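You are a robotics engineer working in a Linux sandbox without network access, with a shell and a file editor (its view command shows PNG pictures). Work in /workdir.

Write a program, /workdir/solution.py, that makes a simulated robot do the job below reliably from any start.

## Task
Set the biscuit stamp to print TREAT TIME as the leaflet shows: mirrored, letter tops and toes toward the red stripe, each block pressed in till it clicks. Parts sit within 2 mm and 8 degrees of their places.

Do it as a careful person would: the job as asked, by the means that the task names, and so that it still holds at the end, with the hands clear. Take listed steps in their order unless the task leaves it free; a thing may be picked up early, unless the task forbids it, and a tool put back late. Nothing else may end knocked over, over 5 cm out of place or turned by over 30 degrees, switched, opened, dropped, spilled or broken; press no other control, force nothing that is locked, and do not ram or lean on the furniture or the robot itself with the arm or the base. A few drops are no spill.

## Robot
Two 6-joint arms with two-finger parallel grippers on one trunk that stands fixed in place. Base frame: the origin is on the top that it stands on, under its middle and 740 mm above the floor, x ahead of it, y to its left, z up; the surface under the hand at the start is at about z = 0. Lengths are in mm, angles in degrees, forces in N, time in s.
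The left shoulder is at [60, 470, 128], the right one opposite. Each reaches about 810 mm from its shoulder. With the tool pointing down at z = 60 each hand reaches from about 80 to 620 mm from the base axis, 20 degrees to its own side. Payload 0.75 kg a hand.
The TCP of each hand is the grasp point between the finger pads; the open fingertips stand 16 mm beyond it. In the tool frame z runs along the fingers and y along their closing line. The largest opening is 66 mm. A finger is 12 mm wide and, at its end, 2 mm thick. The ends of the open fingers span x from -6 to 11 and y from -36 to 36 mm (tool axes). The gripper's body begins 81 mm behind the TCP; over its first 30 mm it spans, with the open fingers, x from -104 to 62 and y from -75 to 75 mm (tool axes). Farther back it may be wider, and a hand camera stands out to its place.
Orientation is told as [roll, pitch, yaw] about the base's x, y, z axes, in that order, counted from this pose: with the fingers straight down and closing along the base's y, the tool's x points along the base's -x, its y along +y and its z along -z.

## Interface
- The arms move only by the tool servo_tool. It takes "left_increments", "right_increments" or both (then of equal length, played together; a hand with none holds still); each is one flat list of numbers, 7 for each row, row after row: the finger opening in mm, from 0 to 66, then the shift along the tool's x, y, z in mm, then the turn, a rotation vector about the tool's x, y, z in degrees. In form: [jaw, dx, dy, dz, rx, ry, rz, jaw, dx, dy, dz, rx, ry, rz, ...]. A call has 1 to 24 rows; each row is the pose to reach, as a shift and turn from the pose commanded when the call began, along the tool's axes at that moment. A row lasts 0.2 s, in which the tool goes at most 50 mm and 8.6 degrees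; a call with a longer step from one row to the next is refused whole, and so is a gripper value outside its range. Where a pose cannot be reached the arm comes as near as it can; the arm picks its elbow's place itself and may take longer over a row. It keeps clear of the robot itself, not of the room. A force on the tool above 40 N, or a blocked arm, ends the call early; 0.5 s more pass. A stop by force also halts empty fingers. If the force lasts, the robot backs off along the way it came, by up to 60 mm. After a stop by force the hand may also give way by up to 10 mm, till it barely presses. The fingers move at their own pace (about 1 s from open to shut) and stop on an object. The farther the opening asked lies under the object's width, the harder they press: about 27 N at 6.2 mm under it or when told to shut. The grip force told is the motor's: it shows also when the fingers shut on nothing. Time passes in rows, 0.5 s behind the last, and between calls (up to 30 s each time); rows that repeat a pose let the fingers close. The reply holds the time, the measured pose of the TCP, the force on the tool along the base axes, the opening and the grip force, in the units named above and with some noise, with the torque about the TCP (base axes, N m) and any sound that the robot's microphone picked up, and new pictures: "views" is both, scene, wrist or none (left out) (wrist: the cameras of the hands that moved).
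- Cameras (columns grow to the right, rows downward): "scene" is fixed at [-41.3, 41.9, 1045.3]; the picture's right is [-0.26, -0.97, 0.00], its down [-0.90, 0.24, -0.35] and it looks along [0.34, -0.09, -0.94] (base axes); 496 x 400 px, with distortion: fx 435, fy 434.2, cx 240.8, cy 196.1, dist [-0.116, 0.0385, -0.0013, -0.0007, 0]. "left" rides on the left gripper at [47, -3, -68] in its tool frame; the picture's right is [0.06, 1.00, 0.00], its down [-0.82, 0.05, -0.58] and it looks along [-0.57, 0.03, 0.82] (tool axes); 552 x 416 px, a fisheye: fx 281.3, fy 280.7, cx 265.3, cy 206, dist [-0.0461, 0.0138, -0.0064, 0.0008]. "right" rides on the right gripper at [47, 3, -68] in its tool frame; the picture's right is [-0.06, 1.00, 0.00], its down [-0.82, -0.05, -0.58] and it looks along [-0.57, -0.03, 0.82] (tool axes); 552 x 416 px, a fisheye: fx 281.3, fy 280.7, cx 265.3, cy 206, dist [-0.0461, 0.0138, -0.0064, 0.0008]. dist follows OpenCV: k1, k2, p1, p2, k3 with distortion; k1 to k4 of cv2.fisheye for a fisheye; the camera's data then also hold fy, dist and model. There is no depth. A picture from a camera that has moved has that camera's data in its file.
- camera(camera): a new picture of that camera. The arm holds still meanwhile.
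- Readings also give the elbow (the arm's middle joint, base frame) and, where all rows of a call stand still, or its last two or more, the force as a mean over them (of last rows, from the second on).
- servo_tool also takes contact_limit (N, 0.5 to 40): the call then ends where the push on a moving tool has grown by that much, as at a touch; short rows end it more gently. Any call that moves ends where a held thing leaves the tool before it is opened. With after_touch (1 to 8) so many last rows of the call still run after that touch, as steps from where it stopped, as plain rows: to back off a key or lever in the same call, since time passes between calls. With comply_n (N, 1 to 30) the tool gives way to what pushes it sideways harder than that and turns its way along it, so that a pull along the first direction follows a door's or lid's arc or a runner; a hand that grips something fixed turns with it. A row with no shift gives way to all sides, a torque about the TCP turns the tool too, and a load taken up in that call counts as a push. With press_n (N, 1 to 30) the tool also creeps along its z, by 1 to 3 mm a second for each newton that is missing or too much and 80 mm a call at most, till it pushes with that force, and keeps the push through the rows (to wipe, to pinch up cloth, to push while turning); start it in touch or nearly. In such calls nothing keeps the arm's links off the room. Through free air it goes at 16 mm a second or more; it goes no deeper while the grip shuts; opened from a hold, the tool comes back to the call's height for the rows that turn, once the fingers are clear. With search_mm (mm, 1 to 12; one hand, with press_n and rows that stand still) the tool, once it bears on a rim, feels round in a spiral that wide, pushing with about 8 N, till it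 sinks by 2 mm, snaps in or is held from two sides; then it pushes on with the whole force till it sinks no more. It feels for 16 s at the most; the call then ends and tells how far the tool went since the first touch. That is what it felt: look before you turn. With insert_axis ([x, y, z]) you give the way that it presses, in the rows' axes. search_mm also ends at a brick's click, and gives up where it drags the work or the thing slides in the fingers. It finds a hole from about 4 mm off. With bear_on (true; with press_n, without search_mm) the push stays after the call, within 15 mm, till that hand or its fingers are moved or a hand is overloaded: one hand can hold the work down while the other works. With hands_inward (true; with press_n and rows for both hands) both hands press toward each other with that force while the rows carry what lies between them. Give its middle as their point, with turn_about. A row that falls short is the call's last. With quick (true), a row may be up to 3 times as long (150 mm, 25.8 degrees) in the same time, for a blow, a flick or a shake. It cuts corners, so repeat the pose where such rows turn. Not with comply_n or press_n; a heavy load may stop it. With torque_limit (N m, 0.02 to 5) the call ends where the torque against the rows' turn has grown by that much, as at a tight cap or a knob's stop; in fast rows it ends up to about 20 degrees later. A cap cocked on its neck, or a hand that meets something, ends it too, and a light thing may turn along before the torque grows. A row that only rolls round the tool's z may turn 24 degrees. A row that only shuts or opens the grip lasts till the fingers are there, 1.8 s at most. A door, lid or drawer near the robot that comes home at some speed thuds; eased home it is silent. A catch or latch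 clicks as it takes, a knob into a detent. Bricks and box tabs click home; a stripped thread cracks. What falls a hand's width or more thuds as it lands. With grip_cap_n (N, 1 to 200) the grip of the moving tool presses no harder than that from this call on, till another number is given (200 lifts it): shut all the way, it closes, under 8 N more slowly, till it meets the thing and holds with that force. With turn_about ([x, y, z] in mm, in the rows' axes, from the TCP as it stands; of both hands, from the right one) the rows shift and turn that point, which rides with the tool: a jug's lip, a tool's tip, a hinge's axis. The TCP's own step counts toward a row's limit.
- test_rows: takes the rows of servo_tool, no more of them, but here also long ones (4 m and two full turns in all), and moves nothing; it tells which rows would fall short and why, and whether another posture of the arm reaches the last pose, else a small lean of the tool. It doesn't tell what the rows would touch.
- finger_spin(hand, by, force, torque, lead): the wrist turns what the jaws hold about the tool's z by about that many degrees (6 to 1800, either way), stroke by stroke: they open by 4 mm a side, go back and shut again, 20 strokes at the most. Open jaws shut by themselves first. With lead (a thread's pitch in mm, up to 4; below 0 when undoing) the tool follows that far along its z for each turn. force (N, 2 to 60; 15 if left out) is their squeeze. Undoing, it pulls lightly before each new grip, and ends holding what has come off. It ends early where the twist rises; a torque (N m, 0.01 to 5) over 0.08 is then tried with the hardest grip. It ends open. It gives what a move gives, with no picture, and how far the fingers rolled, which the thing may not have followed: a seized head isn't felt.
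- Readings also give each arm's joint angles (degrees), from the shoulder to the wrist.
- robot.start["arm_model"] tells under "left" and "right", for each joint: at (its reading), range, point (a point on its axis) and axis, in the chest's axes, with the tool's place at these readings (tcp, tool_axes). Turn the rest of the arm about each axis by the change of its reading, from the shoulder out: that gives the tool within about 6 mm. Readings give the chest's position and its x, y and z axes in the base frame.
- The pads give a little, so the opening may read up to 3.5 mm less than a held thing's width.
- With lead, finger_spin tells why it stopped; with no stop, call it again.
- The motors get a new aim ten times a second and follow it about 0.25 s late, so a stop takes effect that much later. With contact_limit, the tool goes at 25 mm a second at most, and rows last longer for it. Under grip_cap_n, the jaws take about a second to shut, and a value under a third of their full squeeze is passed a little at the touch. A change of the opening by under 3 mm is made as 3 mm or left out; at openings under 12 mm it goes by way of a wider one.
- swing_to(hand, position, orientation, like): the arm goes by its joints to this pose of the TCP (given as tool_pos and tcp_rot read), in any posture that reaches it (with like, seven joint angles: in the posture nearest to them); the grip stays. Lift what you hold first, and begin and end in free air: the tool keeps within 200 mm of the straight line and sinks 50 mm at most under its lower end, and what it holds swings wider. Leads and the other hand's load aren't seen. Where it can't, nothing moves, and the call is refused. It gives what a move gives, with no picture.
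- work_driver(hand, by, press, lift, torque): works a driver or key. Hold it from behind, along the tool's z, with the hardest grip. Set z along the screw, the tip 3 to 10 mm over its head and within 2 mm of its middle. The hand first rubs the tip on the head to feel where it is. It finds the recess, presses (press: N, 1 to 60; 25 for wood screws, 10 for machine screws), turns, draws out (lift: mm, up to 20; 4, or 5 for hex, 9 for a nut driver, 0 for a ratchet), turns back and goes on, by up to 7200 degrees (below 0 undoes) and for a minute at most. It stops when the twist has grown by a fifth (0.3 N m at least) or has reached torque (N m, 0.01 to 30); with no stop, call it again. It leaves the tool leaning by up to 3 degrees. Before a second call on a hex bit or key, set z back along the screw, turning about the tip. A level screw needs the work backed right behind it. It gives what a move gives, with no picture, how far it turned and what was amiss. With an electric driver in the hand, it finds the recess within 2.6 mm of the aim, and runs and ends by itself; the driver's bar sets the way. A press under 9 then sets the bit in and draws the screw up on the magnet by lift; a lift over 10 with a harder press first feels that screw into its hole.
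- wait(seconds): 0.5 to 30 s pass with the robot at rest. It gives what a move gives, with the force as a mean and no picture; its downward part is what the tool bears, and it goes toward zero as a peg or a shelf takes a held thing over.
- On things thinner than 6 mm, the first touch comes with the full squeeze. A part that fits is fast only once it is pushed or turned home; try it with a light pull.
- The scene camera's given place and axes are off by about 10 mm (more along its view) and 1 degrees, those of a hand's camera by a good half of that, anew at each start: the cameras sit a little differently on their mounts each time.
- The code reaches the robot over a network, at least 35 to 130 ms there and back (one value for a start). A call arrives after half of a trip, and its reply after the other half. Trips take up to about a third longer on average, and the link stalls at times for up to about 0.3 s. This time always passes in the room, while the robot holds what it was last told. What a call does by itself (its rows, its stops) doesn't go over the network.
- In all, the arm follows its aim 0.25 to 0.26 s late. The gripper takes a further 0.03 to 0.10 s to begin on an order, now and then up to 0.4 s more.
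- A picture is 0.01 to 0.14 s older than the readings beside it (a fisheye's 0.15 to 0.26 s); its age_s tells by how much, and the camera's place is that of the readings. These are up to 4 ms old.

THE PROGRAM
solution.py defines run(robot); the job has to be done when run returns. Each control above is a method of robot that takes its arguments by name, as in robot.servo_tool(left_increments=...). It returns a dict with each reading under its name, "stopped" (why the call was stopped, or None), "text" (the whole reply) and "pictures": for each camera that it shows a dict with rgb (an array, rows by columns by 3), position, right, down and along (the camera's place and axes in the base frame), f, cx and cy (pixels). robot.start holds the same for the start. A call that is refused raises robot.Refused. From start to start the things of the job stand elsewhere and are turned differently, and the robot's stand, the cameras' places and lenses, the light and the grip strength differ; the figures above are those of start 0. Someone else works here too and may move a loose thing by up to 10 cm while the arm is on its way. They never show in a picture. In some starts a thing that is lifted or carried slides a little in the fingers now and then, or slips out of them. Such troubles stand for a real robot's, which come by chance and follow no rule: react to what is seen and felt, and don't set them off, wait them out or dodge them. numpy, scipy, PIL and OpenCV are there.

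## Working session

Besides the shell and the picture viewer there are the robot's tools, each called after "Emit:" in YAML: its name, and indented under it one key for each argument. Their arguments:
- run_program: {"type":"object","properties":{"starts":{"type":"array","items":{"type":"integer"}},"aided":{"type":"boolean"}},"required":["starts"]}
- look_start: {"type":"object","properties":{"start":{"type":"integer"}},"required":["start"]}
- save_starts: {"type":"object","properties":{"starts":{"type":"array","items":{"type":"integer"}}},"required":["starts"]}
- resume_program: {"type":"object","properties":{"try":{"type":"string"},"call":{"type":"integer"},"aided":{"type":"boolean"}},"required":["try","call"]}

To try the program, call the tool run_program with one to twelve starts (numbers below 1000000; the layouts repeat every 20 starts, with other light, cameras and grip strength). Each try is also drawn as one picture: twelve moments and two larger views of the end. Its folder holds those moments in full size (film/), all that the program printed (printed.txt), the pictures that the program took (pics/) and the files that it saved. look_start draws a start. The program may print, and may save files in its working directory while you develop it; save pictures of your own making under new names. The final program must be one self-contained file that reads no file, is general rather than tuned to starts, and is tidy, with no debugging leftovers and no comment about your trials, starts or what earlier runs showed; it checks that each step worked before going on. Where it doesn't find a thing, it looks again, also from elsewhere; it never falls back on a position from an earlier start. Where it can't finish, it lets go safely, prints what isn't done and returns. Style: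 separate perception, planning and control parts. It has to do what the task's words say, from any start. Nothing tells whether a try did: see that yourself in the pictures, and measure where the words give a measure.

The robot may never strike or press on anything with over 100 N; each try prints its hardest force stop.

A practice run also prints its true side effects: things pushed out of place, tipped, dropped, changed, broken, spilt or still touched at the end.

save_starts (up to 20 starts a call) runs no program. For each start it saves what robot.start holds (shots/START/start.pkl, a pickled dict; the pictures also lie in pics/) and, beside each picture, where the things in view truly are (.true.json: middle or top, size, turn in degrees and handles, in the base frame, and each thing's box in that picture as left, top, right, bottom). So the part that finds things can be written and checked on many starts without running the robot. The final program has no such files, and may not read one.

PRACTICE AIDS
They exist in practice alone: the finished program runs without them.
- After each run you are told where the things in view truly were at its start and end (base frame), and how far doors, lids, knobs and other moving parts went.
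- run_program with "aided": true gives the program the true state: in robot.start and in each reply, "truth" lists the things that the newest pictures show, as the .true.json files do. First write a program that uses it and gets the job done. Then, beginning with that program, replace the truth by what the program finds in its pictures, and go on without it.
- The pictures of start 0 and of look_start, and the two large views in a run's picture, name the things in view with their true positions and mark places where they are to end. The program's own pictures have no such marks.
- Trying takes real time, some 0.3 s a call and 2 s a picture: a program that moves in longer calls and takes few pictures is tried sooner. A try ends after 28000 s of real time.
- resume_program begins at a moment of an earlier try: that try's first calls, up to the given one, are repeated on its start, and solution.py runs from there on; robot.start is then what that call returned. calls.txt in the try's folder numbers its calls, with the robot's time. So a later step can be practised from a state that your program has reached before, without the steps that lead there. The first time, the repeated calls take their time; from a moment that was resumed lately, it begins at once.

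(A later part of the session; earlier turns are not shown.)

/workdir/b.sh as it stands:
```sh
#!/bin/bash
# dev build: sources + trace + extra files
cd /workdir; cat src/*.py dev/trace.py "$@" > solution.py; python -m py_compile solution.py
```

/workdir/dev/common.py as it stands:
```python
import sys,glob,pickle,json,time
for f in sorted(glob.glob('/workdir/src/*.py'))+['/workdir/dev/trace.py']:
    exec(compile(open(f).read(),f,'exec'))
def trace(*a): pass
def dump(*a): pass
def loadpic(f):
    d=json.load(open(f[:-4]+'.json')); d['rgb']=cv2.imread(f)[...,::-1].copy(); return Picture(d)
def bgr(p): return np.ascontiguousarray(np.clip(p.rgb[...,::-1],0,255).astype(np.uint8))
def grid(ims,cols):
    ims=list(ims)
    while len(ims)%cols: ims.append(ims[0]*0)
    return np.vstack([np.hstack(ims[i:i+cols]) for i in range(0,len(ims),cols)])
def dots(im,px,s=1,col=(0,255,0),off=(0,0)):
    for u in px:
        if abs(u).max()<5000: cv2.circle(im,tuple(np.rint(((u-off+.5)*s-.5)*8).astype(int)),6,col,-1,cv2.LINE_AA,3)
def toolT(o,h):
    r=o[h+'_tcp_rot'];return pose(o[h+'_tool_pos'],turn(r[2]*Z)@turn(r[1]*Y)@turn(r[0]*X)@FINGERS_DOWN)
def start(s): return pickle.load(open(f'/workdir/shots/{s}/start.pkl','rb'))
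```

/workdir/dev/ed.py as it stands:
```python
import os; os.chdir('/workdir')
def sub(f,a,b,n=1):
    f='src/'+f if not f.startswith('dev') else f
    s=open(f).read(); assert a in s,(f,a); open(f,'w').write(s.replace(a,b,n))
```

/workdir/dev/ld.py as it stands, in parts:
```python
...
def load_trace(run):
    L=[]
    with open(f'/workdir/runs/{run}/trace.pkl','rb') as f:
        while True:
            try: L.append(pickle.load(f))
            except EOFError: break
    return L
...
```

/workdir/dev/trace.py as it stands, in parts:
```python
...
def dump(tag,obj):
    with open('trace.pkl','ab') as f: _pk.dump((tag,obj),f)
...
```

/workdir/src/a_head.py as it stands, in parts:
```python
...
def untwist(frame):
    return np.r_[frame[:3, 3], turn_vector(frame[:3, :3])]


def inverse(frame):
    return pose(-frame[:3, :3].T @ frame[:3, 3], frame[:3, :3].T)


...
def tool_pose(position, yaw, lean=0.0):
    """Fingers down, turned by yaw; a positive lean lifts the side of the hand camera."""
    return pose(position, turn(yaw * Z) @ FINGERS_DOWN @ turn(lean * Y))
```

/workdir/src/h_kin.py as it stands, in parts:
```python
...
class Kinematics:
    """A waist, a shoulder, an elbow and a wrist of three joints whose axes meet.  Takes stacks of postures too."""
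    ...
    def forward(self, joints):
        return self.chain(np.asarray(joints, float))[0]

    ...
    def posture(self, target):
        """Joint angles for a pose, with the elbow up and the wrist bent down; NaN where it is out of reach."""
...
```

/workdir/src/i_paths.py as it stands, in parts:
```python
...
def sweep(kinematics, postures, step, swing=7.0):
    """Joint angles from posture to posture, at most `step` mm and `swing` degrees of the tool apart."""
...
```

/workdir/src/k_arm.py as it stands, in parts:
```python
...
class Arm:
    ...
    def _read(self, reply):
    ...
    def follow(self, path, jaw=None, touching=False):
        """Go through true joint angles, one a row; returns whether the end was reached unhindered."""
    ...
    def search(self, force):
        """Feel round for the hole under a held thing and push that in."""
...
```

View /workdir/v/a.png

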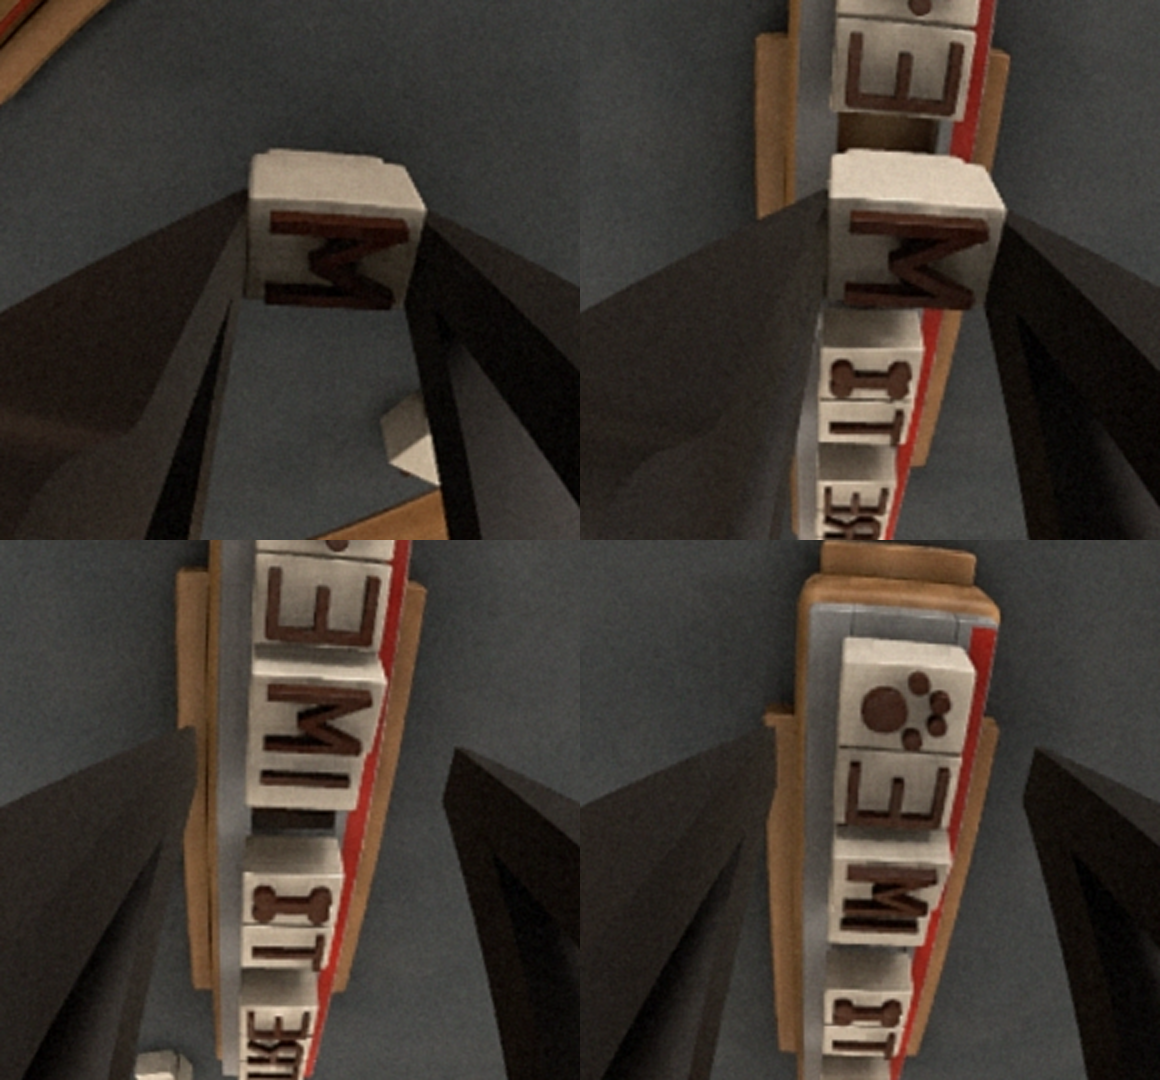

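```bash
cd /workdir && cat > dev/ins.py <<'E'
# per insertion: error (along bar, across, z) after every call
exec(open('/workdir/dev/ld.py').read())
import re
for run in sys.argv[1:]:
    L=load_trace(run); st=[d for t,d in L if t=='start'][0]; K={h:Kinematics(st,h) for h in('left','right')}
    calls=[d for t,d in L if t=='call']
    lines=open(f'runs/{run}/out.txt').read().splitlines()
    for i,l in enumerate(lines):
        if '  bar ' in l and i+1<len(lines) and '  at ' in lines[i+1]:
            t0=float(l.split()[0]); ta=float(lines[i+1].split()[0]); e=np.array(re.search(r'\[(.*?)\]',lines[i+1]).group(1).split(),float)
            c=[c for c in calls if round(c['reply']['t'])==ta][-1]; h=c['hand']
            T=K[h].forward(c['joints']+c['cal'][:6])[:3,3]-e-27*Z
            out=''
            for c in calls:
                t=c['reply']['t']
                if t0-.6<t<t0+60:
                    d=K[h].forward(c['joints']+c['cal'][:6])[:3,3]-T
                    out+=f" {'S' if 'press_n' in c['opt'] else ''}{d[2]:.0f}({-d[1]:+.1f},{d[0]:+.1f})"+(f"F{c['reply'][h+'_force'][2]:.0f}" if c['reply'][h+'_force'][2]>9.5 else '')
                    if c['reply'].get('heard') or c['reply'][h+'_opening']>30: break
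            print(run[-2:],int(t0),h[0],out)
E
python dev/ins.py 013_start0 013_start1 013_start2 013_start4
```

```text
t0 191 r  28(-1.4,+0.2) 28(-1.3,+0.2) 24(-0.3,+0.8) 25(+1.3,-0.1) 17(+0.3,+0.9) 20(-0.5,-0.6) 20(+0.8,+1.8) 18(+0.2,-0.4) 11(-0.8,-0.2) 10(-0.0,-0.5) 5(-0.2,+0.6)F15 S-2(+0.3,-0.4)
t0 284 r  27(-1.1,+1.4) 26(-1.0,+1.3) 21(+1.4,-1.9) 25(+0.4,+0.1) 22(-1.7,+0.1) 17(+0.2,+0.2) 11(-0.0,+0.4) 6(-0.4,+0.6)F15 S-0(+0.2,+0.2)
t0 352 l  30(-0.3,-0.0) 30(-0.4,-0.0) 26(-1.2,-0.8) 27(+0.8,-0.2) 20(+1.1,-0.1) 19(+0.1,-0.6) 9(-0.3,+0.5) 2(+0.6,-0.3) 2(+0.4,-0.5)F19 0(+0.2,-0.3)F30
t0 411 r  33(-1.7,-1.9) 27(-0.4,+1.0) 26(+1.9,-0.4) 16(+0.9,+0.5) 18(+0.4,+3.0) 21(+0.6,-1.7) 14(+1.7,+0.4) 18(+2.2,+0.7) 9(-0.3,-1.4) 9(+0.3,+0.4) 4(-0.2,-0.9)F10 S-3(-0.5,-0.1)
t0 549 r  30(-0.2,-1.4) 25(+0.8,-0.5) 29(-1.1,+0.9) 19(-0.0,-1.1) 18(+0.3,+0.1) 11(-0.6,+0.6) 11(-0.7,+0.3) 9(+0.7,-0.7) 9(-0.1,-0.7) 11(+0.2,+0.2) 1(-0.8,+0.0) 0(-0.5,-0.2)F18
t0 625 r  31(-0.5,+1.7) 31(-0.8,+1.8) 25(-0.2,-0.4) 17(+0.5,-0.0) 18(-0.6,-1.2) 19(+0.1,+0.2) 12(-0.6,+0.9) 11(-0.5,+0.8) 10(+0.3,+0.0) 3(-0.3,+0.1)F12 3(-0.2,-0.0)F19 2(+0.4,-0.2)F30
t0 707 l  28(-0.7,+0.7) 28(-0.6,+0.9) 28(+0.3,+0.4) 19(+0.8,-0.2) 18(-0.6,-0.9) 18(-0.6,+0.3) 19(+0.8,-0.4) 20(-1.7,-0.1) 9(+1.0,-0.4) 10(+0.3,-0.6) 10(+0.9,+0.1) 10(-0.7,-0.7) 11(+0.7,+0.5) 8(+1.2,+2.2)F15 S2(-0.1,-1.7) 1(-0.7,-1.6)F18
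t0 801 r  29(+0.9,-0.9) 26(-0.8,+0.3) 29(-0.4,-0.0) 19(+1.3,+0.4) 17(+0.7,-0.1) 20(-0.8,-0.0) 18(+0.8,-0.6) 20(-1.9,+1.5) 15(-1.5,+1.9)F14 S1(+1.2,+0.2)
t0 887 l  31(+1.6,-0.3) 26(-0.5,+1.5) 29(-1.0,-1.2) 20(+0.3,+0.8) 18(-0.6,-0.6) 20(+0.2,+1.0) 19(+0.7,+0.3) 19(-1.2,+0.4) 10(+1.0,+0.0) 10(-0.2,-0.5) 2(+1.8,+0.3) 0(+2.2,-0.3)F17
t0 969 r  30(-1.2,-0.1) 27(-0.3,+0.2) 19(+0.4,-0.1) 10(+0.3,+0.9) 10(+0.5,-0.3) 1(-0.5,-0.1) 0(-0.5,-0.4)F17
t1 221 l  32(-0.2,-0.0) 31(+0.0,-0.2) 27(+0.2,-0.1) 18(-0.7,+1.4) 19(+1.3,-0.4) 18(-0.4,+0.7) 20(+0.0,-0.2) 10(-0.7,+1.0) 10(-0.1,+0.0) 5(+0.4,+0.7)F10 S1(-0.8,-0.2) 1(-0.7,-0.2) -1(-0.5,-0.2)F23
t1 297 r  29(+1.2,+0.6) 26(+0.6,+0.4) 27(+0.2,-0.3) 18(-0.0,+0.7) 21(+0.2,-0.4) 20(-1.0,+0.9) 18(+0.4,-0.5) 20(-0.2,-0.3) 9(+0.0,-0.4) 1(-0.0,+0.2) -0(-0.0,+0.0)F18
t1 425 r  29(+1.6,-0.1) 27(-0.1,+0.3) 18(+0.5,+0.3) 19(+0.9,+0.1) 19(+0.5,+0.3) 11(-0.0,-0.9) 10(-0.8,+0.2) 10(-0.3,+0.5) 1(+0.3,-0.6) 0(+0.5,-0.6)F20 -0(+0.5,-0.4)F30
t1 498 r  32(-0.3,+0.7) 24(+1.3,+0.2) 29(-0.7,+0.5) 17(-0.0,-0.3) 9(+0.7,+0.3) 12(-0.2,-0.1) 10(+0.3,+0.6) 10(-0.3,+0.4) 6(-0.4,+0.2)F17 S1(+1.4,+0.3) 1(+1.6,+0.3)F21 -0(+1.8,-0.1)F30
t1 579 r  30(+1.9,+2.2) 29(+2.0,+2.2) 28(+1.0,-0.0) 26(+0.0,-0.9) 19(-0.1,-0.3) 10(-0.4,+0.5) 11(-1.3,-0.9) 8(+1.3,-1.4) 10(+0.4,-1.0) 11(-1.4,+1.2) 5(-2.3,+1.0)F17 S-1(-1.7,+0.1)
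t1 840 l  29(-3.5,+1.4) 25(-2.0,+0.3) 32(+1.5,-0.8) 20(-0.1,+0.4) 11(+1.2,+1.0) 11(-0.9,-0.2) 11(-0.7,-0.1) 11(+1.9,+0.9) 10(+0.0,+0.1) 7(+2.3,+1.0)F16 S7(-0.2,-0.7)F12 7(-0.1,-0.7) S6(+3.6,+5.3) 7(+3.8,+5.2)
t1 910 l  28(-4.2,-0.8) 24(-0.3,+0.3) 27(+1.1,+0.8) 17(+0.3,+0.3) 20(-0.7,+0.0) 19(+0.3,+0.3) 10(-0.4,+0.0) 7(+0.5,+0.5)F13 S-2(-6.0,-5.8) -16(-11.0,-9.0)F13 -16(-11.1,-9.0)F32 -17(-11.4,-9.1)F39 -19(-12.6,-9.2) -19(-12.5,-9.2) -19(-12.6,-9.2) -19(-12.8,-9.3)
t1 1064 l  29(+1.0,+0.1) 28(-0.5,+1.1) 25(+0.7,-0.8) 17(-0.2,+0.6) 19(-0.8,-0.6) 19(+0.2,-0.2) 7(+1.0,+0.2) 8(-0.6,-0.4) 11(+1.3,+1.8) 10(-0.8,-0.1) 10(-0.1,-0.3) 0(+0.4,+0.3) 0(+0.4,+0.3)F18
t1 1144 r  27(+2.9,-1.4) 27(+2.5,-1.3) 27(-0.2,+0.2) 19(+1.2,+0.4) 19(+0.2,+0.2) 15(-2.0,+1.1)F15 S0(+1.7,-0.2)
t1 1223 r  29(-0.9,+0.2) 29(-0.7,+0.7) 24(+1.3,-0.5) 21(-0.3,+1.0) 19(-0.1,+0.5) 7(+0.6,-0.4) 11(+0.1,+1.0) 9(-0.8,+0.4) 9(+1.1,-0.6) 10(-0.7,+0.4) 6(+0.4,+0.0)F11 S1(-0.1,+0.2) 2(+0.9,+0.4) 1(+1.0,+0.3)F18 -0(+0.7,+0.3)F23
t1 1318 l  31(+1.1,-0.5) 31(+1.0,-0.5) 27(-0.8,+0.1) 30(+2.2,+0.1) 20(-1.2,+1.7) 19(+0.6,-0.0) 10(+0.2,-0.3) 1(+0.3,+0.1) 0(+0.3,+0.2)F19 -1(+0.4,+0.1)F28
t1 1375 r  28(+2.6,-0.9) 26(+1.2,-0.5) 26(+0.2,+0.1) 19(+0.1,+0.4) 10(-0.5,+0.1) 6(-0.3,+0.8)F17 S-0(+0.9,+0.5)
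t2 240 r  26(+0.0,-1.2) 23(+0.1,+1.1) 27(+0.3,+0.1) 17(+1.1,+2.0) 20(+0.1,+1.1) 19(-1.3,-0.6) 19(+1.2,+0.7) 19(-1.6,+0.2) 10(+0.1,-0.4) 1(-0.2,+0.6) 0(-0.4,+0.1)F20
t2 304 l  28(+1.5,-0.5) 28(+0.2,+0.8) 26(-1.2,-0.6) 19(+0.2,+0.8) 19(-1.2,-0.6) 19(+1.2,+1.5) 19(-0.3,+0.5) 11(+0.1,-0.0) 1(+1.3,+0.2) -1(+0.5,-0.3)F16 -2(+0.8,-0.3)F26
t2 394 l  29(+2.3,-0.7) 28(-0.3,+2.0) 26(-1.1,+0.5) 18(-0.3,-0.2) 10(+0.2,+0.8) 10(-0.8,+0.2) 10(-0.6,+0.2) 13(+1.7,-0.0) 11(-0.7,+0.7) 1(+0.4,+0.1) -0(+0.4,+0.0)F16
t2 448 l  26(+1.4,+0.4) 25(-0.1,-0.6) 20(+0.6,-0.1) 16(-1.7,-0.8) 21(+1.7,+1.0) 18(-0.4,+0.2) 10(+0.9,+0.6) 11(-1.3,-0.0) 9(+0.7,+0.8) 11(-0.7,+0.2) 8(-0.3,+0.2) 5(+0.8,+0.6) S1(-0.1,-0.1) 0(-0.2,-0.5)F20 -1(+0.1,-0.3)F28
t2 529 l  29(-0.6,+1.3) 26(-0.7,-0.9) 26(+0.8,-0.2) 20(+1.5,+0.3) 17(-1.0,-0.6) 19(+0.2,+0.3) 11(+1.5,+0.5) 10(-0.3,-0.1) 6(+0.6,+0.1)F16 S0(-0.6,-0.4)
t2 645 r  29(-0.1,-0.5) 26(+1.1,-0.0) 26(-0.4,+0.4) 19(+0.0,+0.4) 11(+0.2,+0.3) 1(-1.2,+0.2) 0(-1.2,+0.2)F19
t2 714 l  30(+0.3,-0.8) 26(+0.2,+0.6) 17(-0.0,-0.7) 19(+0.4,+0.5) 20(-0.5,-0.8) 18(+0.3,+1.0) 19(+0.3,+0.3) 12(+0.7,-0.0) 11(+0.9,+0.6) 10(-0.5,-1.1) 10(+0.3,-0.7) 11(+0.1,+0.6) 1(+0.3,+0.2) 1(+0.1,+0.1)F20 -0(+0.1,-0.2)F28
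t2 887 r  29(+1.3,-0.3) 28(+1.5,-0.5) 25(+0.3,-0.2) 26(+0.2,-0.3) 18(+0.1,+0.1) 9(-0.2,+0.2) 1(+0.5,+0.2) -1(+0.8,+0.2)F20
t2 944 l  28(+2.6,+0.7) 29(+0.1,-0.3) 20(-0.1,+0.0) 13(-0.2,-0.0)F13 13(+0.1,+0.1)F13 12(+0.3,+0.2)F16 12(+0.4,+0.3)F16 13(+0.6,+0.3)F19 3(+3.0,+0.5)F21 2(+3.0,+0.3)F26 1(+2.8,+0.5)F37 1(+2.7,+0.8)
t4 217 r  28(+0.6,+0.6) 28(-0.1,-0.1) 19(-0.5,+0.1) 9(+0.6,+1.0) 9(+0.0,-0.9) 10(+0.6,+0.0) 11(-1.3,+0.1) 6(+2.8,-0.4) 1(-0.1,-0.1) -0(-0.0,+0.1)F17 -1(-0.1,+0.1)F26
t4 276 r  30(+0.7,+0.5) 27(-0.5,-0.5) 27(+0.1,-0.1) 19(+0.6,-0.3) 19(+0.0,-0.0) 9(-0.6,+0.2) 10(+0.9,-0.8) 10(-0.8,+0.7) 10(-0.4,+0.5) 10(+0.9,-1.5) 1(-0.5,+0.1) -0(-0.3,+0.1)F20
t4 335 r  28(-3.5,-0.1) 17(+0.2,+0.2) 28(-1.4,+0.8) 17(+0.3,-0.9) 19(+0.9,+0.2) 19(-1.4,-0.3) 19(+0.3,-1.1) 19(+0.2,+0.9) 11(+1.4,+0.8) 8(+1.6,+0.4) 10(+2.3,-0.3) 11(-0.8,+0.7) 10(+0.3,-0.4) 2(-0.1,+0.2) -1(-0.1,-0.2)F15 -2(-0.4,+0.1)F28
t4 453 l  29(-0.2,-2.5) 27(-0.4,-0.4) 16(-1.3,-0.4) 21(+1.0,+0.1) 17(+0.6,+0.3) 20(+0.9,+0.3) 21(+1.8,+0.6) 10(+0.6,+0.4) 10(-0.0,+0.2) 7(+1.4,+1.2)F14 S0(-1.4,-0.3)
t4 512 l  28(+1.0,-3.6) 29(+0.0,+0.7) 22(+0.7,-0.5) 16(-0.6,+2.7) 20(-0.1,+1.1) 13(-1.5,-0.2) 20(-0.8,-0.4) 17(-1.7,+0.7) 13(-0.4,+0.1) 13(-0.4,+0.2) 10(+0.1,+0.6) 10(-1.1,-1.3) 10(-0.8,+0.0) 7(+2.5,+1.8) S-0(-0.8,-0.2)
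t4 593 l  28(+3.2,+0.8) 25(-1.3,+0.6) 32(+2.8,+0.8) 20(-1.8,+0.8) 19(-0.5,-0.5) 19(-0.1,-0.5) 15(-0.6,-0.3) S0(+0.6,+0.3) -1(-0.3,+0.8)F23
t4 674 r  31(+0.2,-2.8) 24(-0.8,+2.0) 27(+0.3,-0.2) 18(-2.0,+1.7) 17(+1.4,+1.5) 20(-0.5,+1.1) 19(+0.6,-1.2) 19(+0.9,-0.3) 16(-2.1,+0.1)F12 S8(+1.3,-3.3) S8(+0.2,-2.1) S1(-0.1,-0.1)
t4 892 r  25(+1.8,-0.2) 24(-1.0,-2.0) 27(+1.2,-0.6) 20(-1.8,+1.0) 20(-0.8,-0.7) 19(-0.5,-0.4) 19(-0.5,-0.4) 20(+0.3,-0.5) 10(-0.6,+0.2) 10(+1.0,-0.8) 10(-0.4,+0.1) 5(-2.4,+1.4)F14 S-2(+4.5,-1.3)
t4 1048 r  28(-5.0,+1.4) 29(+0.1,+0.4) 20(+0.4,-0.4) 10(+0.5,+0.4) 10(+0.4,+0.0) 2(-1.0,-0.1) 1(-0.9,-0.2)F17
```

```bash
cd /workdir && cat > dev/x_fric.py <<'E'
def run(robot):
    job=Job(robot); rng=np.random.default_rng(1); A=job.arms
    for arm in A:
        q=arm.kinematics.posture(tool_pose([260,120*arm.side,150],90*arm.side*-1,0))
        arm.follow(sweep(arm.kinematics,[arm.joints,q],30)[1:])
    out=[]
    def send(tag,D,rest=1):
        D=list(D)+[D[-1]]*rest; kw={}
        for arm,z in zip(A,zero):
            base=inverse(arm.kinematics.forward(arm.aim))
            kw[arm.hand+'_increments']=[float(v) for d in D for v in (66,*untwist(base@arm.kinematics.forward(z+d)))]
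            arm.aim=z+D[-1]
        r=robot.servo_tool(**kw)
        for arm in A: arm._read(r)
        out.append((tag,r['t'],np.array(D),[arm.joints-z for arm,z in zip(A,zero)]))
    zero=[arm.aim.copy() for arm in A]; o=np.ones(6)
    for a in np.r_[np.arange(1,21),np.arange(19,-21,-1),np.arange(-19,1)]*0.1: send('stair',[a*o])
    d=np.zeros(6)
    for i in range(70):
        d=rng.uniform(-1,1,6)*FRICTION_LAG*3; send('rand',[d])
        if i%7==0: send('wait',[d],3)
    for hold,n,amp in ((1,8,2.0),(2,5,1.7),(1,12,3.0)):
      for i in range(14):
        d=rng.uniform(-1,1,6)*FRICTION_LAG*2
        send(f'dither{hold}{n}',[d+FRICTION_LAG*amp*(1-k/n)*(-1)**k for k in range(n) for _ in range(hold)]+[d])
    for i in range(20):
        d=rng.uniform(-1,1,6)*FRICTION_LAG*2; s=rng.choice([-1,1],6)
        send('back',[d-s*3*FRICTION_LAG]*2); send('app',[d+s*FRICTION_LAG*(k/3*3-3) for k in (1,2,3)])
    dump('fric',out)
E
./b.sh dev/x_fric.py
```

```text
(no output)
```

Emit:
run_program:
  starts: [0,4]

```text
start 0: the program crashed; ended at 253 s after 191 calls; force stops 0; side effects: none; picture: runs/014_start0/film.png
truly, at the start (base frame, mm): type block middle [446.0, -52.0, 21.0], turned -149.0 degrees; type block middle [403.0, 10.0, 21.0], turned 113.0 degrees; type block middle [394.0, -268.0, 21.0], turned 1.0 degrees; type block middle [367.0, 103.0, 21.0], turned 33.0 degrees; type block middle [180.0, 254.0, 21.0], turned 111.0 degrees; type block middle [200.0, -301.0, 21.0], turned -86.0 degrees; type block middle [201.0, -91.0, 21.0], turned -170.0 degrees; type block middle [150.0, -158.0, 12.0], turned -176.0 degrees; type block middle [330.0, -329.0, 21.0], turned -27.0 degrees; type block middle [418.0, 92.0, 21.0], turned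 159.0 degrees; type block middle [434.0, -153.0, 21.0], turned 45.0 degrees; type block middle [344.0, -29.0, 21.0], turned 177.0 degrees; stamp bar middle [283.0, -20.0, 28.0], turned -90.0 degrees; stamp parts board middle [335.0, -20.0, 10.0], turned -90.0 degrees; stamp leaflet middle [625.0, -243.0, 133.0], turned -88.0 degrees; carton leaflet middle [681.0, 310.0, 133.0], turned 90.0 degrees
truly, at the end (base frame, mm): type block middle [446.0, -52.0, 21.0], turned -149.0 degrees; type block middle [403.0, 10.0, 21.0], turned 113.0 degrees; type block middle [394.0, -268.0, 21.0], turned 1.0 degrees; type block middle [367.0, 103.0, 21.0], turned 33.0 degrees; type block middle [180.0, 254.0, 21.0], turned 111.0 degrees; type block middle [200.0, -301.0, 21.0], turned -86.0 degrees; type block middle [201.0, -91.0, 21.0], turned -170.0 degrees; type block middle [150.0, -158.0, 12.0], turned -176.0 degrees; type block middle [330.0, -329.0, 21.0], turned -27.0 degrees; type block middle [418.0, 92.0, 21.0], turned 159.0 degrees; type block middle [434.0, -153.0, 21.0], turned 45.0 degrees; type block middle [344.0, -29.0, 21.0], turned 177.0 degrees; stamp bar middle [283.0, -20.0, 28.0], turned -90.0 degrees; stamp parts board middle [335.0, -20.0, 10.0], turned -90.0 degrees; stamp leaflet middle [625.0, -243.0, 133.0], turned -88.0 degrees
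Traceback (most recent call last):
  File "solution.py", line 1893, in run
    send(f'dither{hold}{n}',[d+FRICTION_LAG*amp*(1-k/n)*(-1)**k for k in range(n) for _ in range(hold)]+[d])
    ~~~~^^^^^^^^^^^^^^^^^^^^^^^^^^^^^^^^^^^^^^^^^^^^^^^^^^^^^^^^^^^^^^^^^^^^^^^^^^^^^^^^^^^^^^^^^^^^^^^^^^^^
  File "solution.py", line 1881, in send
    r=robot.servo_tool(**kw)
Refused: row 2 steps farther than a row can; nothing moved

start 4: the program crashed; ended at 250 s after 191 calls; force stops 0; side effects: none; picture: runs/014_start4/film.png
truly, at the start (base frame, mm): type block middle [419.0, -80.0, 21.0], turned -44.0 degrees; type block middle [337.0, 137.0, 21.0], turned -35.0 degrees; type block middle [238.0, -373.0, 21.0], turned 174.0 degrees; type block middle [280.0, 89.0, 21.0], turned -160.0 degrees; type block middle [160.0, -168.0, 21.0], turned 26.0 degrees; type block middle [176.0, -372.0, 21.0], turned -54.0 degrees; type block middle [176.0, 33.0, 21.0], turned -113.0 degrees; type block middle [106.0, -287.0, 13.0], turned 160.0 degrees; type block middle [411.0, -310.0, 21.0], turned -14.0 degrees; type block middle [342.0, -96.0, 21.0], turned 95.0 degrees; type block middle [356.0, 29.0, 21.0], turned -140.0 degrees; type block middle [411.0, -124.0, 21.0], turned 76.0 degrees; stamp leaflet middle [572.0, -182.0, 133.0], turned -94.0 degrees; stamp parts board middle [285.0, -70.0, 10.0], turned -90.0 degrees; stamp bar middle [233.0, -70.0, 28.0], turned -90.0 degrees; carton leaflet middle [631.0, 260.0, 133.0], turned 90.0 degrees
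truly, at the end (base frame, mm): type block middle [419.0, -80.0, 21.0], turned -44.0 degrees; type block middle [337.0, 137.0, 21.0], turned -35.0 degrees; type block middle [238.0, -373.0, 21.0], turned 174.0 degrees; type block middle [280.0, 89.0, 21.0], turned -160.0 degrees; type block middle [160.0, -168.0, 21.0], turned 26.0 degrees; type block middle [176.0, -372.0, 21.0], turned -54.0 degrees; type block middle [176.0, 33.0, 21.0], turned -113.0 degrees; type block middle [106.0, -287.0, 13.0], turned 160.0 degrees; type block middle [411.0, -310.0, 21.0], turned -14.0 degrees; type block middle [342.0, -96.0, 21.0], turned 95.0 degrees; type block middle [356.0, 29.0, 21.0], turned -140.0 degrees; type block middle [411.0, -124.0, 21.0], turned 76.0 degrees; stamp bar middle [233.0, -70.0, 28.0], turned -90.0 degrees; stamp parts board middle [285.0, -70.0, 10.0], turned -90.0 degrees; stamp leaflet middle [572.0, -182.0, 133.0], turned -94.0 degrees; carton leaflet middle [631.0, 260.0, 133.0], turned 90.0 degrees
Traceback (most recent call last):
  File "solution.py", line 1893, in run
    send(f'dither{hold}{n}',[d+FRICTION_LAG*amp*(1-k/n)*(-1)**k for k in range(n) for _ in range(hold)]+[d])
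    ~~~~^^^^^^^^^^^^^^^^^^^^^^^^^^^^^^^^^^^^^^^^^^^^^^^^^^^^^^^^^^^^^^^^^^^^^^^^^^^^^^^^^^^^^^^^^^^^^^^^^^^^
  File "solution.py", line 1881, in send
    r=robot.servo_tool(**kw)
Refused: row 2 steps farther than a row can; nothing moved
```

```bash
cd /workdir && python - <<'E'
exec(open('/workdir/dev/ed.py').read())
sub('dev/x_fric.py',"out.append((tag,r['t'],np.array(D),[arm.joints-z for arm,z in zip(A,zero)]))","dump('fric',(tag,r['t'],np.array(D),[arm.joints-z for arm,z in zip(A,zero)]))")
sub('dev/x_fric.py',"    dump('fric',out)\n","")
sub('dev/x_fric.py',"((1,8,2.0),(2,5,1.7),(1,12,3.0))","((1,8,2.0),(2,5,1.7))")
sub('dev/x_fric.py',"r=robot.servo_tool(**kw)","r=robot.servo_tool(**kw,**(dict(quick=True) if 'dith' in tag or tag=='back' else {}))")
E
./b.sh dev/x_fric.py
```

```text
(no output)
```

Emit:
run_program:
  starts: [0,4]

```text
start 0: the program ran to its end; ended at 305 s after 230 calls; force stops 0; side effects: none; picture: runs/015_start0/film.png
truly, at the start (base frame, mm): type block middle [446.0, -52.0, 21.0], turned -149.0 degrees; type block middle [403.0, 10.0, 21.0], turned 113.0 degrees; type block middle [394.0, -268.0, 21.0], turned 1.0 degrees; type block middle [367.0, 103.0, 21.0], turned 33.0 degrees; type block middle [180.0, 254.0, 21.0], turned 111.0 degrees; type block middle [200.0, -301.0, 21.0], turned -86.0 degrees; type block middle [201.0, -91.0, 21.0], turned -170.0 degrees; type block middle [150.0, -158.0, 12.0], turned -176.0 degrees; type block middle [330.0, -329.0, 21.0], turned -27.0 degrees; type block middle [418.0, 92.0, 21.0], turned 159.0 degrees; type block middle [434.0, -153.0, 21.0], turned 45.0 degrees; type block middle [344.0, -29.0, 21.0], turned 177.0 degrees; stamp bar middle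 [283.0, -20.0, 28.0], turned -90.0 degrees; stamp parts board middle [335.0, -20.0, 10.0], turned -90.0 degrees; stamp leaflet middle [625.0, -243.0, 133.0], turned -88.0 degrees; carton leaflet middle [681.0, 310.0, 133.0], turned 90.0 degrees
truly, at the end (base frame, mm): type block middle [446.0, -52.0, 21.0], turned -149.0 degrees; type block middle [403.0, 10.0, 21.0], turned 113.0 degrees; type block middle [394.0, -268.0, 21.0], turned 1.0 degrees; type block middle [367.0, 103.0, 21.0], turned 33.0 degrees; type block middle [180.0, 254.0, 21.0], turned 111.0 degrees; type block middle [200.0, -301.0, 21.0], turned -86.0 degrees; type block middle [201.0, -91.0, 21.0], turned -170.0 degrees; type block middle [150.0, -158.0, 12.0], turned -176.0 degrees; type block middle [330.0, -329.0, 21.0], turned -27.0 degrees; type block middle [418.0, 92.0, 21.0], turned 159.0 degrees; type block middle [434.0, -153.0, 21.0], turned 45.0 degrees; type block middle [344.0, -29.0, 21.0], turned 177.0 degrees; stamp bar middle [283.0, -20.0, 28.0], turned -90.0 degrees; stamp parts board middle [335.0, -20.0, 10.0], turned -90.0 degrees; stamp leaflet middle [625.0, -243.0, 133.0], turned -88.0 degrees

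start 4: the program ran to its end; ended at 303 s after 230 calls; force stops 0; side effects: none; picture: runs/015_start4/film.png
truly, at the start (base frame, mm): type block middle [419.0, -80.0, 21.0], turned -44.0 degrees; type block middle [337.0, 137.0, 21.0], turned -35.0 degrees; type block middle [238.0, -373.0, 21.0], turned 174.0 degrees; type block middle [280.0, 89.0, 21.0], turned -160.0 degrees; type block middle [160.0, -168.0, 21.0], turned 26.0 degrees; type block middle [176.0, -372.0, 21.0], turned -54.0 degrees; type block middle [176.0, 33.0, 21.0], turned -113.0 degrees; type block middle [106.0, -287.0, 13.0], turned 160.0 degrees; type block middle [411.0, -310.0, 21.0], turned -14.0 degrees; type block middle [342.0, -96.0, 21.0], turned 95.0 degrees; type block middle [356.0, 29.0, 21.0], turned -140.0 degrees; type block middle [411.0, -124.0, 21.0], turned 76.0 degrees; stamp leaflet middle [572.0, -182.0, 133.0], turned -94.0 degrees; stamp parts board middle [285.0, -70.0, 10.0], turned -90.0 degrees; stamp bar middle [233.0, -70.0, 28.0], turned -90.0 degrees; carton leaflet middle [631.0, 260.0, 133.0], turned 90.0 degrees
truly, at the end (base frame, mm): type block middle [419.0, -80.0, 21.0], turned -44.0 degrees; type block middle [337.0, 137.0, 21.0], turned -35.0 degrees; type block middle [238.0, -373.0, 21.0], turned 174.0 degrees; type block middle [280.0, 89.0, 21.0], turned -160.0 degrees; type block middle [160.0, -168.0, 21.0], turned 26.0 degrees; type block middle [176.0, -372.0, 21.0], turned -54.0 degrees; type block middle [176.0, 33.0, 21.0], turned -113.0 degrees; type block middle [106.0, -287.0, 13.0], turned 160.0 degrees; type block middle [411.0, -310.0, 21.0], turned -14.0 degrees; type block middle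 [342.0, -96.0, 21.0], turned 95.0 degrees; type block middle [356.0, 29.0, 21.0], turned -140.0 degrees; type block middle [411.0, -124.0, 21.0], turned 76.0 degrees; stamp bar middle [233.0, -70.0, 28.0], turned -90.0 degrees; stamp parts board middle [285.0, -70.0, 10.0], turned -90.0 degrees; stamp leaflet middle [572.0, -182.0, 133.0], turned -94.0 degrees; carton leaflet middle [631.0, 260.0, 133.0], turned 90.0 degrees
```

```bash
cd /workdir && ls && wc -l src/*.py && cat dev/x_fric.py && cat b.sh
```

```text
__pycache__
b.sh
dbg.py
dev
mk.sh
mont.py
pics
runs
shots
solution.py
src
start0
up.py
v
   99 src/a_head.py
   48 src/b_models.py
  159 src/c_picture.py
   92 src/d_bar.py
   45 src/e_fingers.py
  231 src/f_blocks.py
   57 src/g_glyph.py
   67 src/g_stock.py
  133 src/h_kin.py
  145 src/i_paths.py
  154 src/j_plan.py
  164 src/k_arm.py
  403 src/l_job.py
 1797 total
def run(robot):
    job=Job(robot); rng=np.random.default_rng(1); A=job.arms
    for arm in A:
        q=arm.kinematics.posture(tool_pose([260,120*arm.side,150],90*arm.side*-1,0))
        arm.follow(sweep(arm.kinematics,[arm.joints,q],30)[1:])
    out=[]
    def send(tag,D,rest=1):
        D=list(D)+[D[-1]]*rest; kw={}
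        for arm,z in zip(A,zero):
            base=inverse(arm.kinematics.forward(arm.aim))
            kw[arm.hand+'_increments']=[float(v) for d in D for v in (66,*untwist(base@arm.kinematics.forward(z+d)))]
            arm.aim=z+D[-1]
        r=robot.servo_tool(**kw,**(dict(quick=True) if 'dith' in tag or tag=='back' else {}))
        for arm in A: arm._read(r)
        dump('fric',(tag,r['t'],np.array(D),[arm.joints-z for arm,z in zip(A,zero)]))
    zero=[arm.aim.copy() for arm in A]; o=np.ones(6)
    for a in np.r_[np.arange(1,21),np.arange(19,-21,-1),np.arange(-19,1)]*0.1: send('stair',[a*o])
    d=np.zeros(6)
    for i in range(70):
        d=rng.uniform(-1,1,6)*FRICTION_LAG*3; send('rand',[d])
        if i%7==0: send('wait',[d],3)
    for hold,n,amp in ((1,8,2.0),(2,5,1.7)):
      for i in range(14):
        d=rng.uniform(-1,1,6)*FRICTION_LAG*2
        send(f'dither{hold}{n}',[d+FRICTION_LAG*amp*(1-k/n)*(-1)**k for k in range(n) for _ in range(hold)]+[d])
    for i in range(20):
        d=rng.uniform(-1,1,6)*FRICTION_LAG*2; s=rng.choice([-1,1],6)
        send('back',[d-s*3*FRICTION_LAG]*2); send('app',[d+s*FRICTION_LAG*(k/3*3-3) for k in (1,2,3)])
#!/bin/bash
# dev build: sources + trace + extra files
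cd /workdir; cat src/*.py dev/trace.py "$@" > solution.py; python -m py_compile solution.py
```

```bash
cd /workdir && cat src/k_arm.py
```

```text
# =============================================================================
# Control
# =============================================================================

class Trouble(Exception):
    """A step didn't work; the job looks again and goes on if it can."""


OPEN = 66.0
FRICTION_LAG = np.array([0.25, 0.8, 0.55, 0.3, 0.4, 0.3])     # degrees that each joint trails its aim, at first
STIFFNESS = np.array([0.75, 4.6, 4.0, 0.17, 0.65, 0.18])      # N m for each degree that it is held back


def told_pose(reply, hand):
    roll, pitch, yaw = reply[hand + "_tcp_rot"]
    return pose(reply[hand + "_tool_pos"], turn(yaw * Z) @ turn(pitch * Y) @ turn(roll * X) @ FINGERS_DOWN)


class Arm:
    """One arm, moved in true base coordinates, with its joints' friction made up for."""

    def __init__(self, robot, hand):
        self.robot, self.hand = robot, hand
        self.side = 1 if hand == "left" else -1
        self.kinematics = Kinematics(robot.start, hand)
        first = Picture(robot.start["pictures"][hand])
        self.told_mount = inverse(told_pose(robot.start, hand)) @ first.told
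        self.calibration = Calibration(self.kinematics, self.told_mount)
        self.jaw = min(OPEN, robot.start[hand + "_opening"])
        self.lag = {1: FRICTION_LAG.copy(), -1: -FRICTION_LAG}
        self.clicked = self.popped = False
        self._read(robot.start)
        self.aim = self.joints.copy()

    # ---- readings ----

    def _read(self, reply):
        joints = np.array(reply[self.hand + "_joint angles"], float)[JOINTS]
        jacobian, gap = self.kinematics.linearise(joints, told_pose(reply, self.hand))
        weighted = jacobian.T / np.r_[[0.2] * 3, [0.06] * 3] ** 2
        self.joints = joints + np.linalg.solve(weighted @ jacobian + np.eye(6) / 0.035 ** 2, weighted @ gap)
        self.opening = reply[self.hand + "_opening"]
        self.force = np.array(reply[self.hand + "_force"], float)
        self.reply = reply
        heard = str(reply.get("heard"))
        self.clicked |= "snap" in heard or "click" in heard
        self.popped |= "pop" in heard

    @property
    def true_joints(self):
        return self.joints + self.calibration.offsets

    @property
    def tool(self):
        return self.kinematics.forward(self.true_joints)

    def look(self):
        """A picture from the hand's camera, placed by the calibration, with the fingers masked."""
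        self._send([self.aim], rest=0, views="wrist")
        picture = Picture(self.reply["pictures"][self.hand])
        picture.joints, picture.tool = self.joints, self.tool
        picture.frame = self.calibration.camera(self.joints)
        cover_fingers(picture, self.calibration.mount(), self.opening)
        return picture

    # ---- moves ----

    def _send(self, aims, rest=1, **options):
        """Go through these joint aims and stay at the last for some rows; returns whether nothing hindered it."""
        aims = np.vstack([sweep(self.kinematics, [self.aim, *aims], 48.0, 8.3)[1:]] + [aims[-1]] * rest)
        for part in np.array_split(aims, -(-len(aims) // 22)):
            base = inverse(self.kinematics.forward(self.aim))
            rows = [float(value) for tool in self.kinematics.forward(part) for value in (self.jaw, *untwist(base @ tool))]
            self._read(self.robot.servo_tool(**{self.hand + "_increments": rows}, **options))
            trace("call", self, part, options)
            if self.reply["stopped"] or "out of reach" in self.reply["text"]:
                self.aim = self.joints.copy()
                return False
            self.aim = part[-1]
        return True

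    def _learn_lag(self, before, ways):
        """Note how far each joint that was sent one way came to rest behind its aim."""
        trail = self.aim - self.joints
        for j, way in enumerate(ways):
            if way:
                moved = (self.joints[j] - before[j]) * way > 0.06
                if moved or trail[j] * way > self.lag[way][j] * way:
                    self.lag[way][j] += (0.7 if moved else 1.0) * (trail[j] - self.lag[way][j])
                    width = np.clip((self.lag[way][j] - self.lag[-way][j]) * way, FRICTION_LAG[j], 3.5 * FRICTION_LAG[j])
                    self.lag[-way][j] = self.lag[way][j] - way * width
        middle = (self.lag[1] + self.lag[-1]) / 2
        self.aim = self.aim - middle
        self.lag = {way: lag - middle for way, lag in self.lag.items()}

    def _lead(self, ways):
        return np.where(ways > 0, self.lag[1], np.where(ways < 0, self.lag[-1], 0.0))

    def follow(self, path, jaw=None, touching=False):
        """Go through true joint angles, one a row; returns whether the end was reached unhindered."""
        if jaw is not None:
            self.jaw = jaw
        last, ways, aims = self.joints, np.zeros(6, int), []
        turned = self.joints.copy()
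        for joints in np.array(path) - self.calibration.offsets:
            change = np.where(np.abs(joints - last) > 0.04, np.sign(joints - last), 0).astype(int)
            turned = np.where((change != 0) & (change != ways), last, turned)
            ways = np.where(change != 0, change, ways)
            last = np.where(change != 0, joints, last)
            aims.append(joints + self._lead(ways))
        if not self._send(aims):
            return False
        if not touching:
            self._learn_lag(turned, ways)
        return True

    def line(self, target, step=12.0, touching=False):
        """Go straight to a pose that is near."""
        here, goal = self.true_joints, self.kinematics.posture(target)
        goal[5] = here[5] + wrap(goal[5] - here[5])
        if self.kinematics.room(goal) < -3:
            return False
        goal += np.linalg.solve(*self.kinematics.linearise(goal, target))
        return self.follow(sweep(self.kinematics, [here, goal], step)[1:], touching=touching)

    def settle(self, target, within, tries):
        """Close in on a pose that is near; the light wrist joints take what is left sideways."""
        for _ in range(tries):
            jacobian, gap = self.kinematics.linearise(self.true_joints, target)
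            if np.linalg.norm(gap[:2]) < within and abs(gap[2]) < 2.0 and np.abs(gap[3:]).max() < 1.0:
                return
            weighted = jacobian.T / np.array([0.2, 0.2, 0.4, 0.5, 0.5, 0.3]) ** 2
            step = np.linalg.solve(weighted @ jacobian + np.diag(1 / np.array([0.15, 0.15, 0.25, 1, 1, 1]) ** 2)
                                   / (1 + np.linalg.norm(gap) ** 2), weighted @ gap)
            if not self.follow([self.true_joints + step]):
                return

    def grip(self, jaw):
        """Open or shut the jaws with the arm at rest."""
        self.jaw = jaw
        self._send([self.joints], rest=2)

    def push(self, force, **options):
        """Bear straight down on what the tool touches: the soft joints turn their aims' lead into that force."""
        jacobian, _ = self.kinematics.linearise(self.true_joints, self.tool)
        lead = -force * np.degrees(jacobian[2]) / 1000 / STIFFNESS
        aim = self.joints + lead + self._lead(np.sign(lead) * (np.abs(lead) > 0.2))
        return self._send(np.linspace(self.aim, aim, 4)[1:], **options)

    def relax(self):
        """Stop pushing."""
        self._send(np.linspace(self.aim, self.joints, 3)[1:])

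    def search(self, force):
        """Feel round for the hole under a held thing and push that in."""
        true, _ = self.kinematics.linearise(self.true_joints, self.tool)
        told, _ = self.kinematics.linearise(self.joints, self.tool)
        axis = self.kinematics.forward(self.aim)[:3, :3].T @ told[:3] @ np.linalg.solve(true, np.r_[-Z, 0, 0, 0])
        adrift = self._send([self.aim], press_n=force, search_mm=3, insert_axis=[float(a) for a in unit(axis)])
        # Unless the search ended in a stop, the robot's aim is now unknown; a stop at a touch sets it anew.
        for _ in range(3):
            if adrift:
                self.aim = self.joints.copy()
                adrift = self.push(6, contact_limit=1.0)
```

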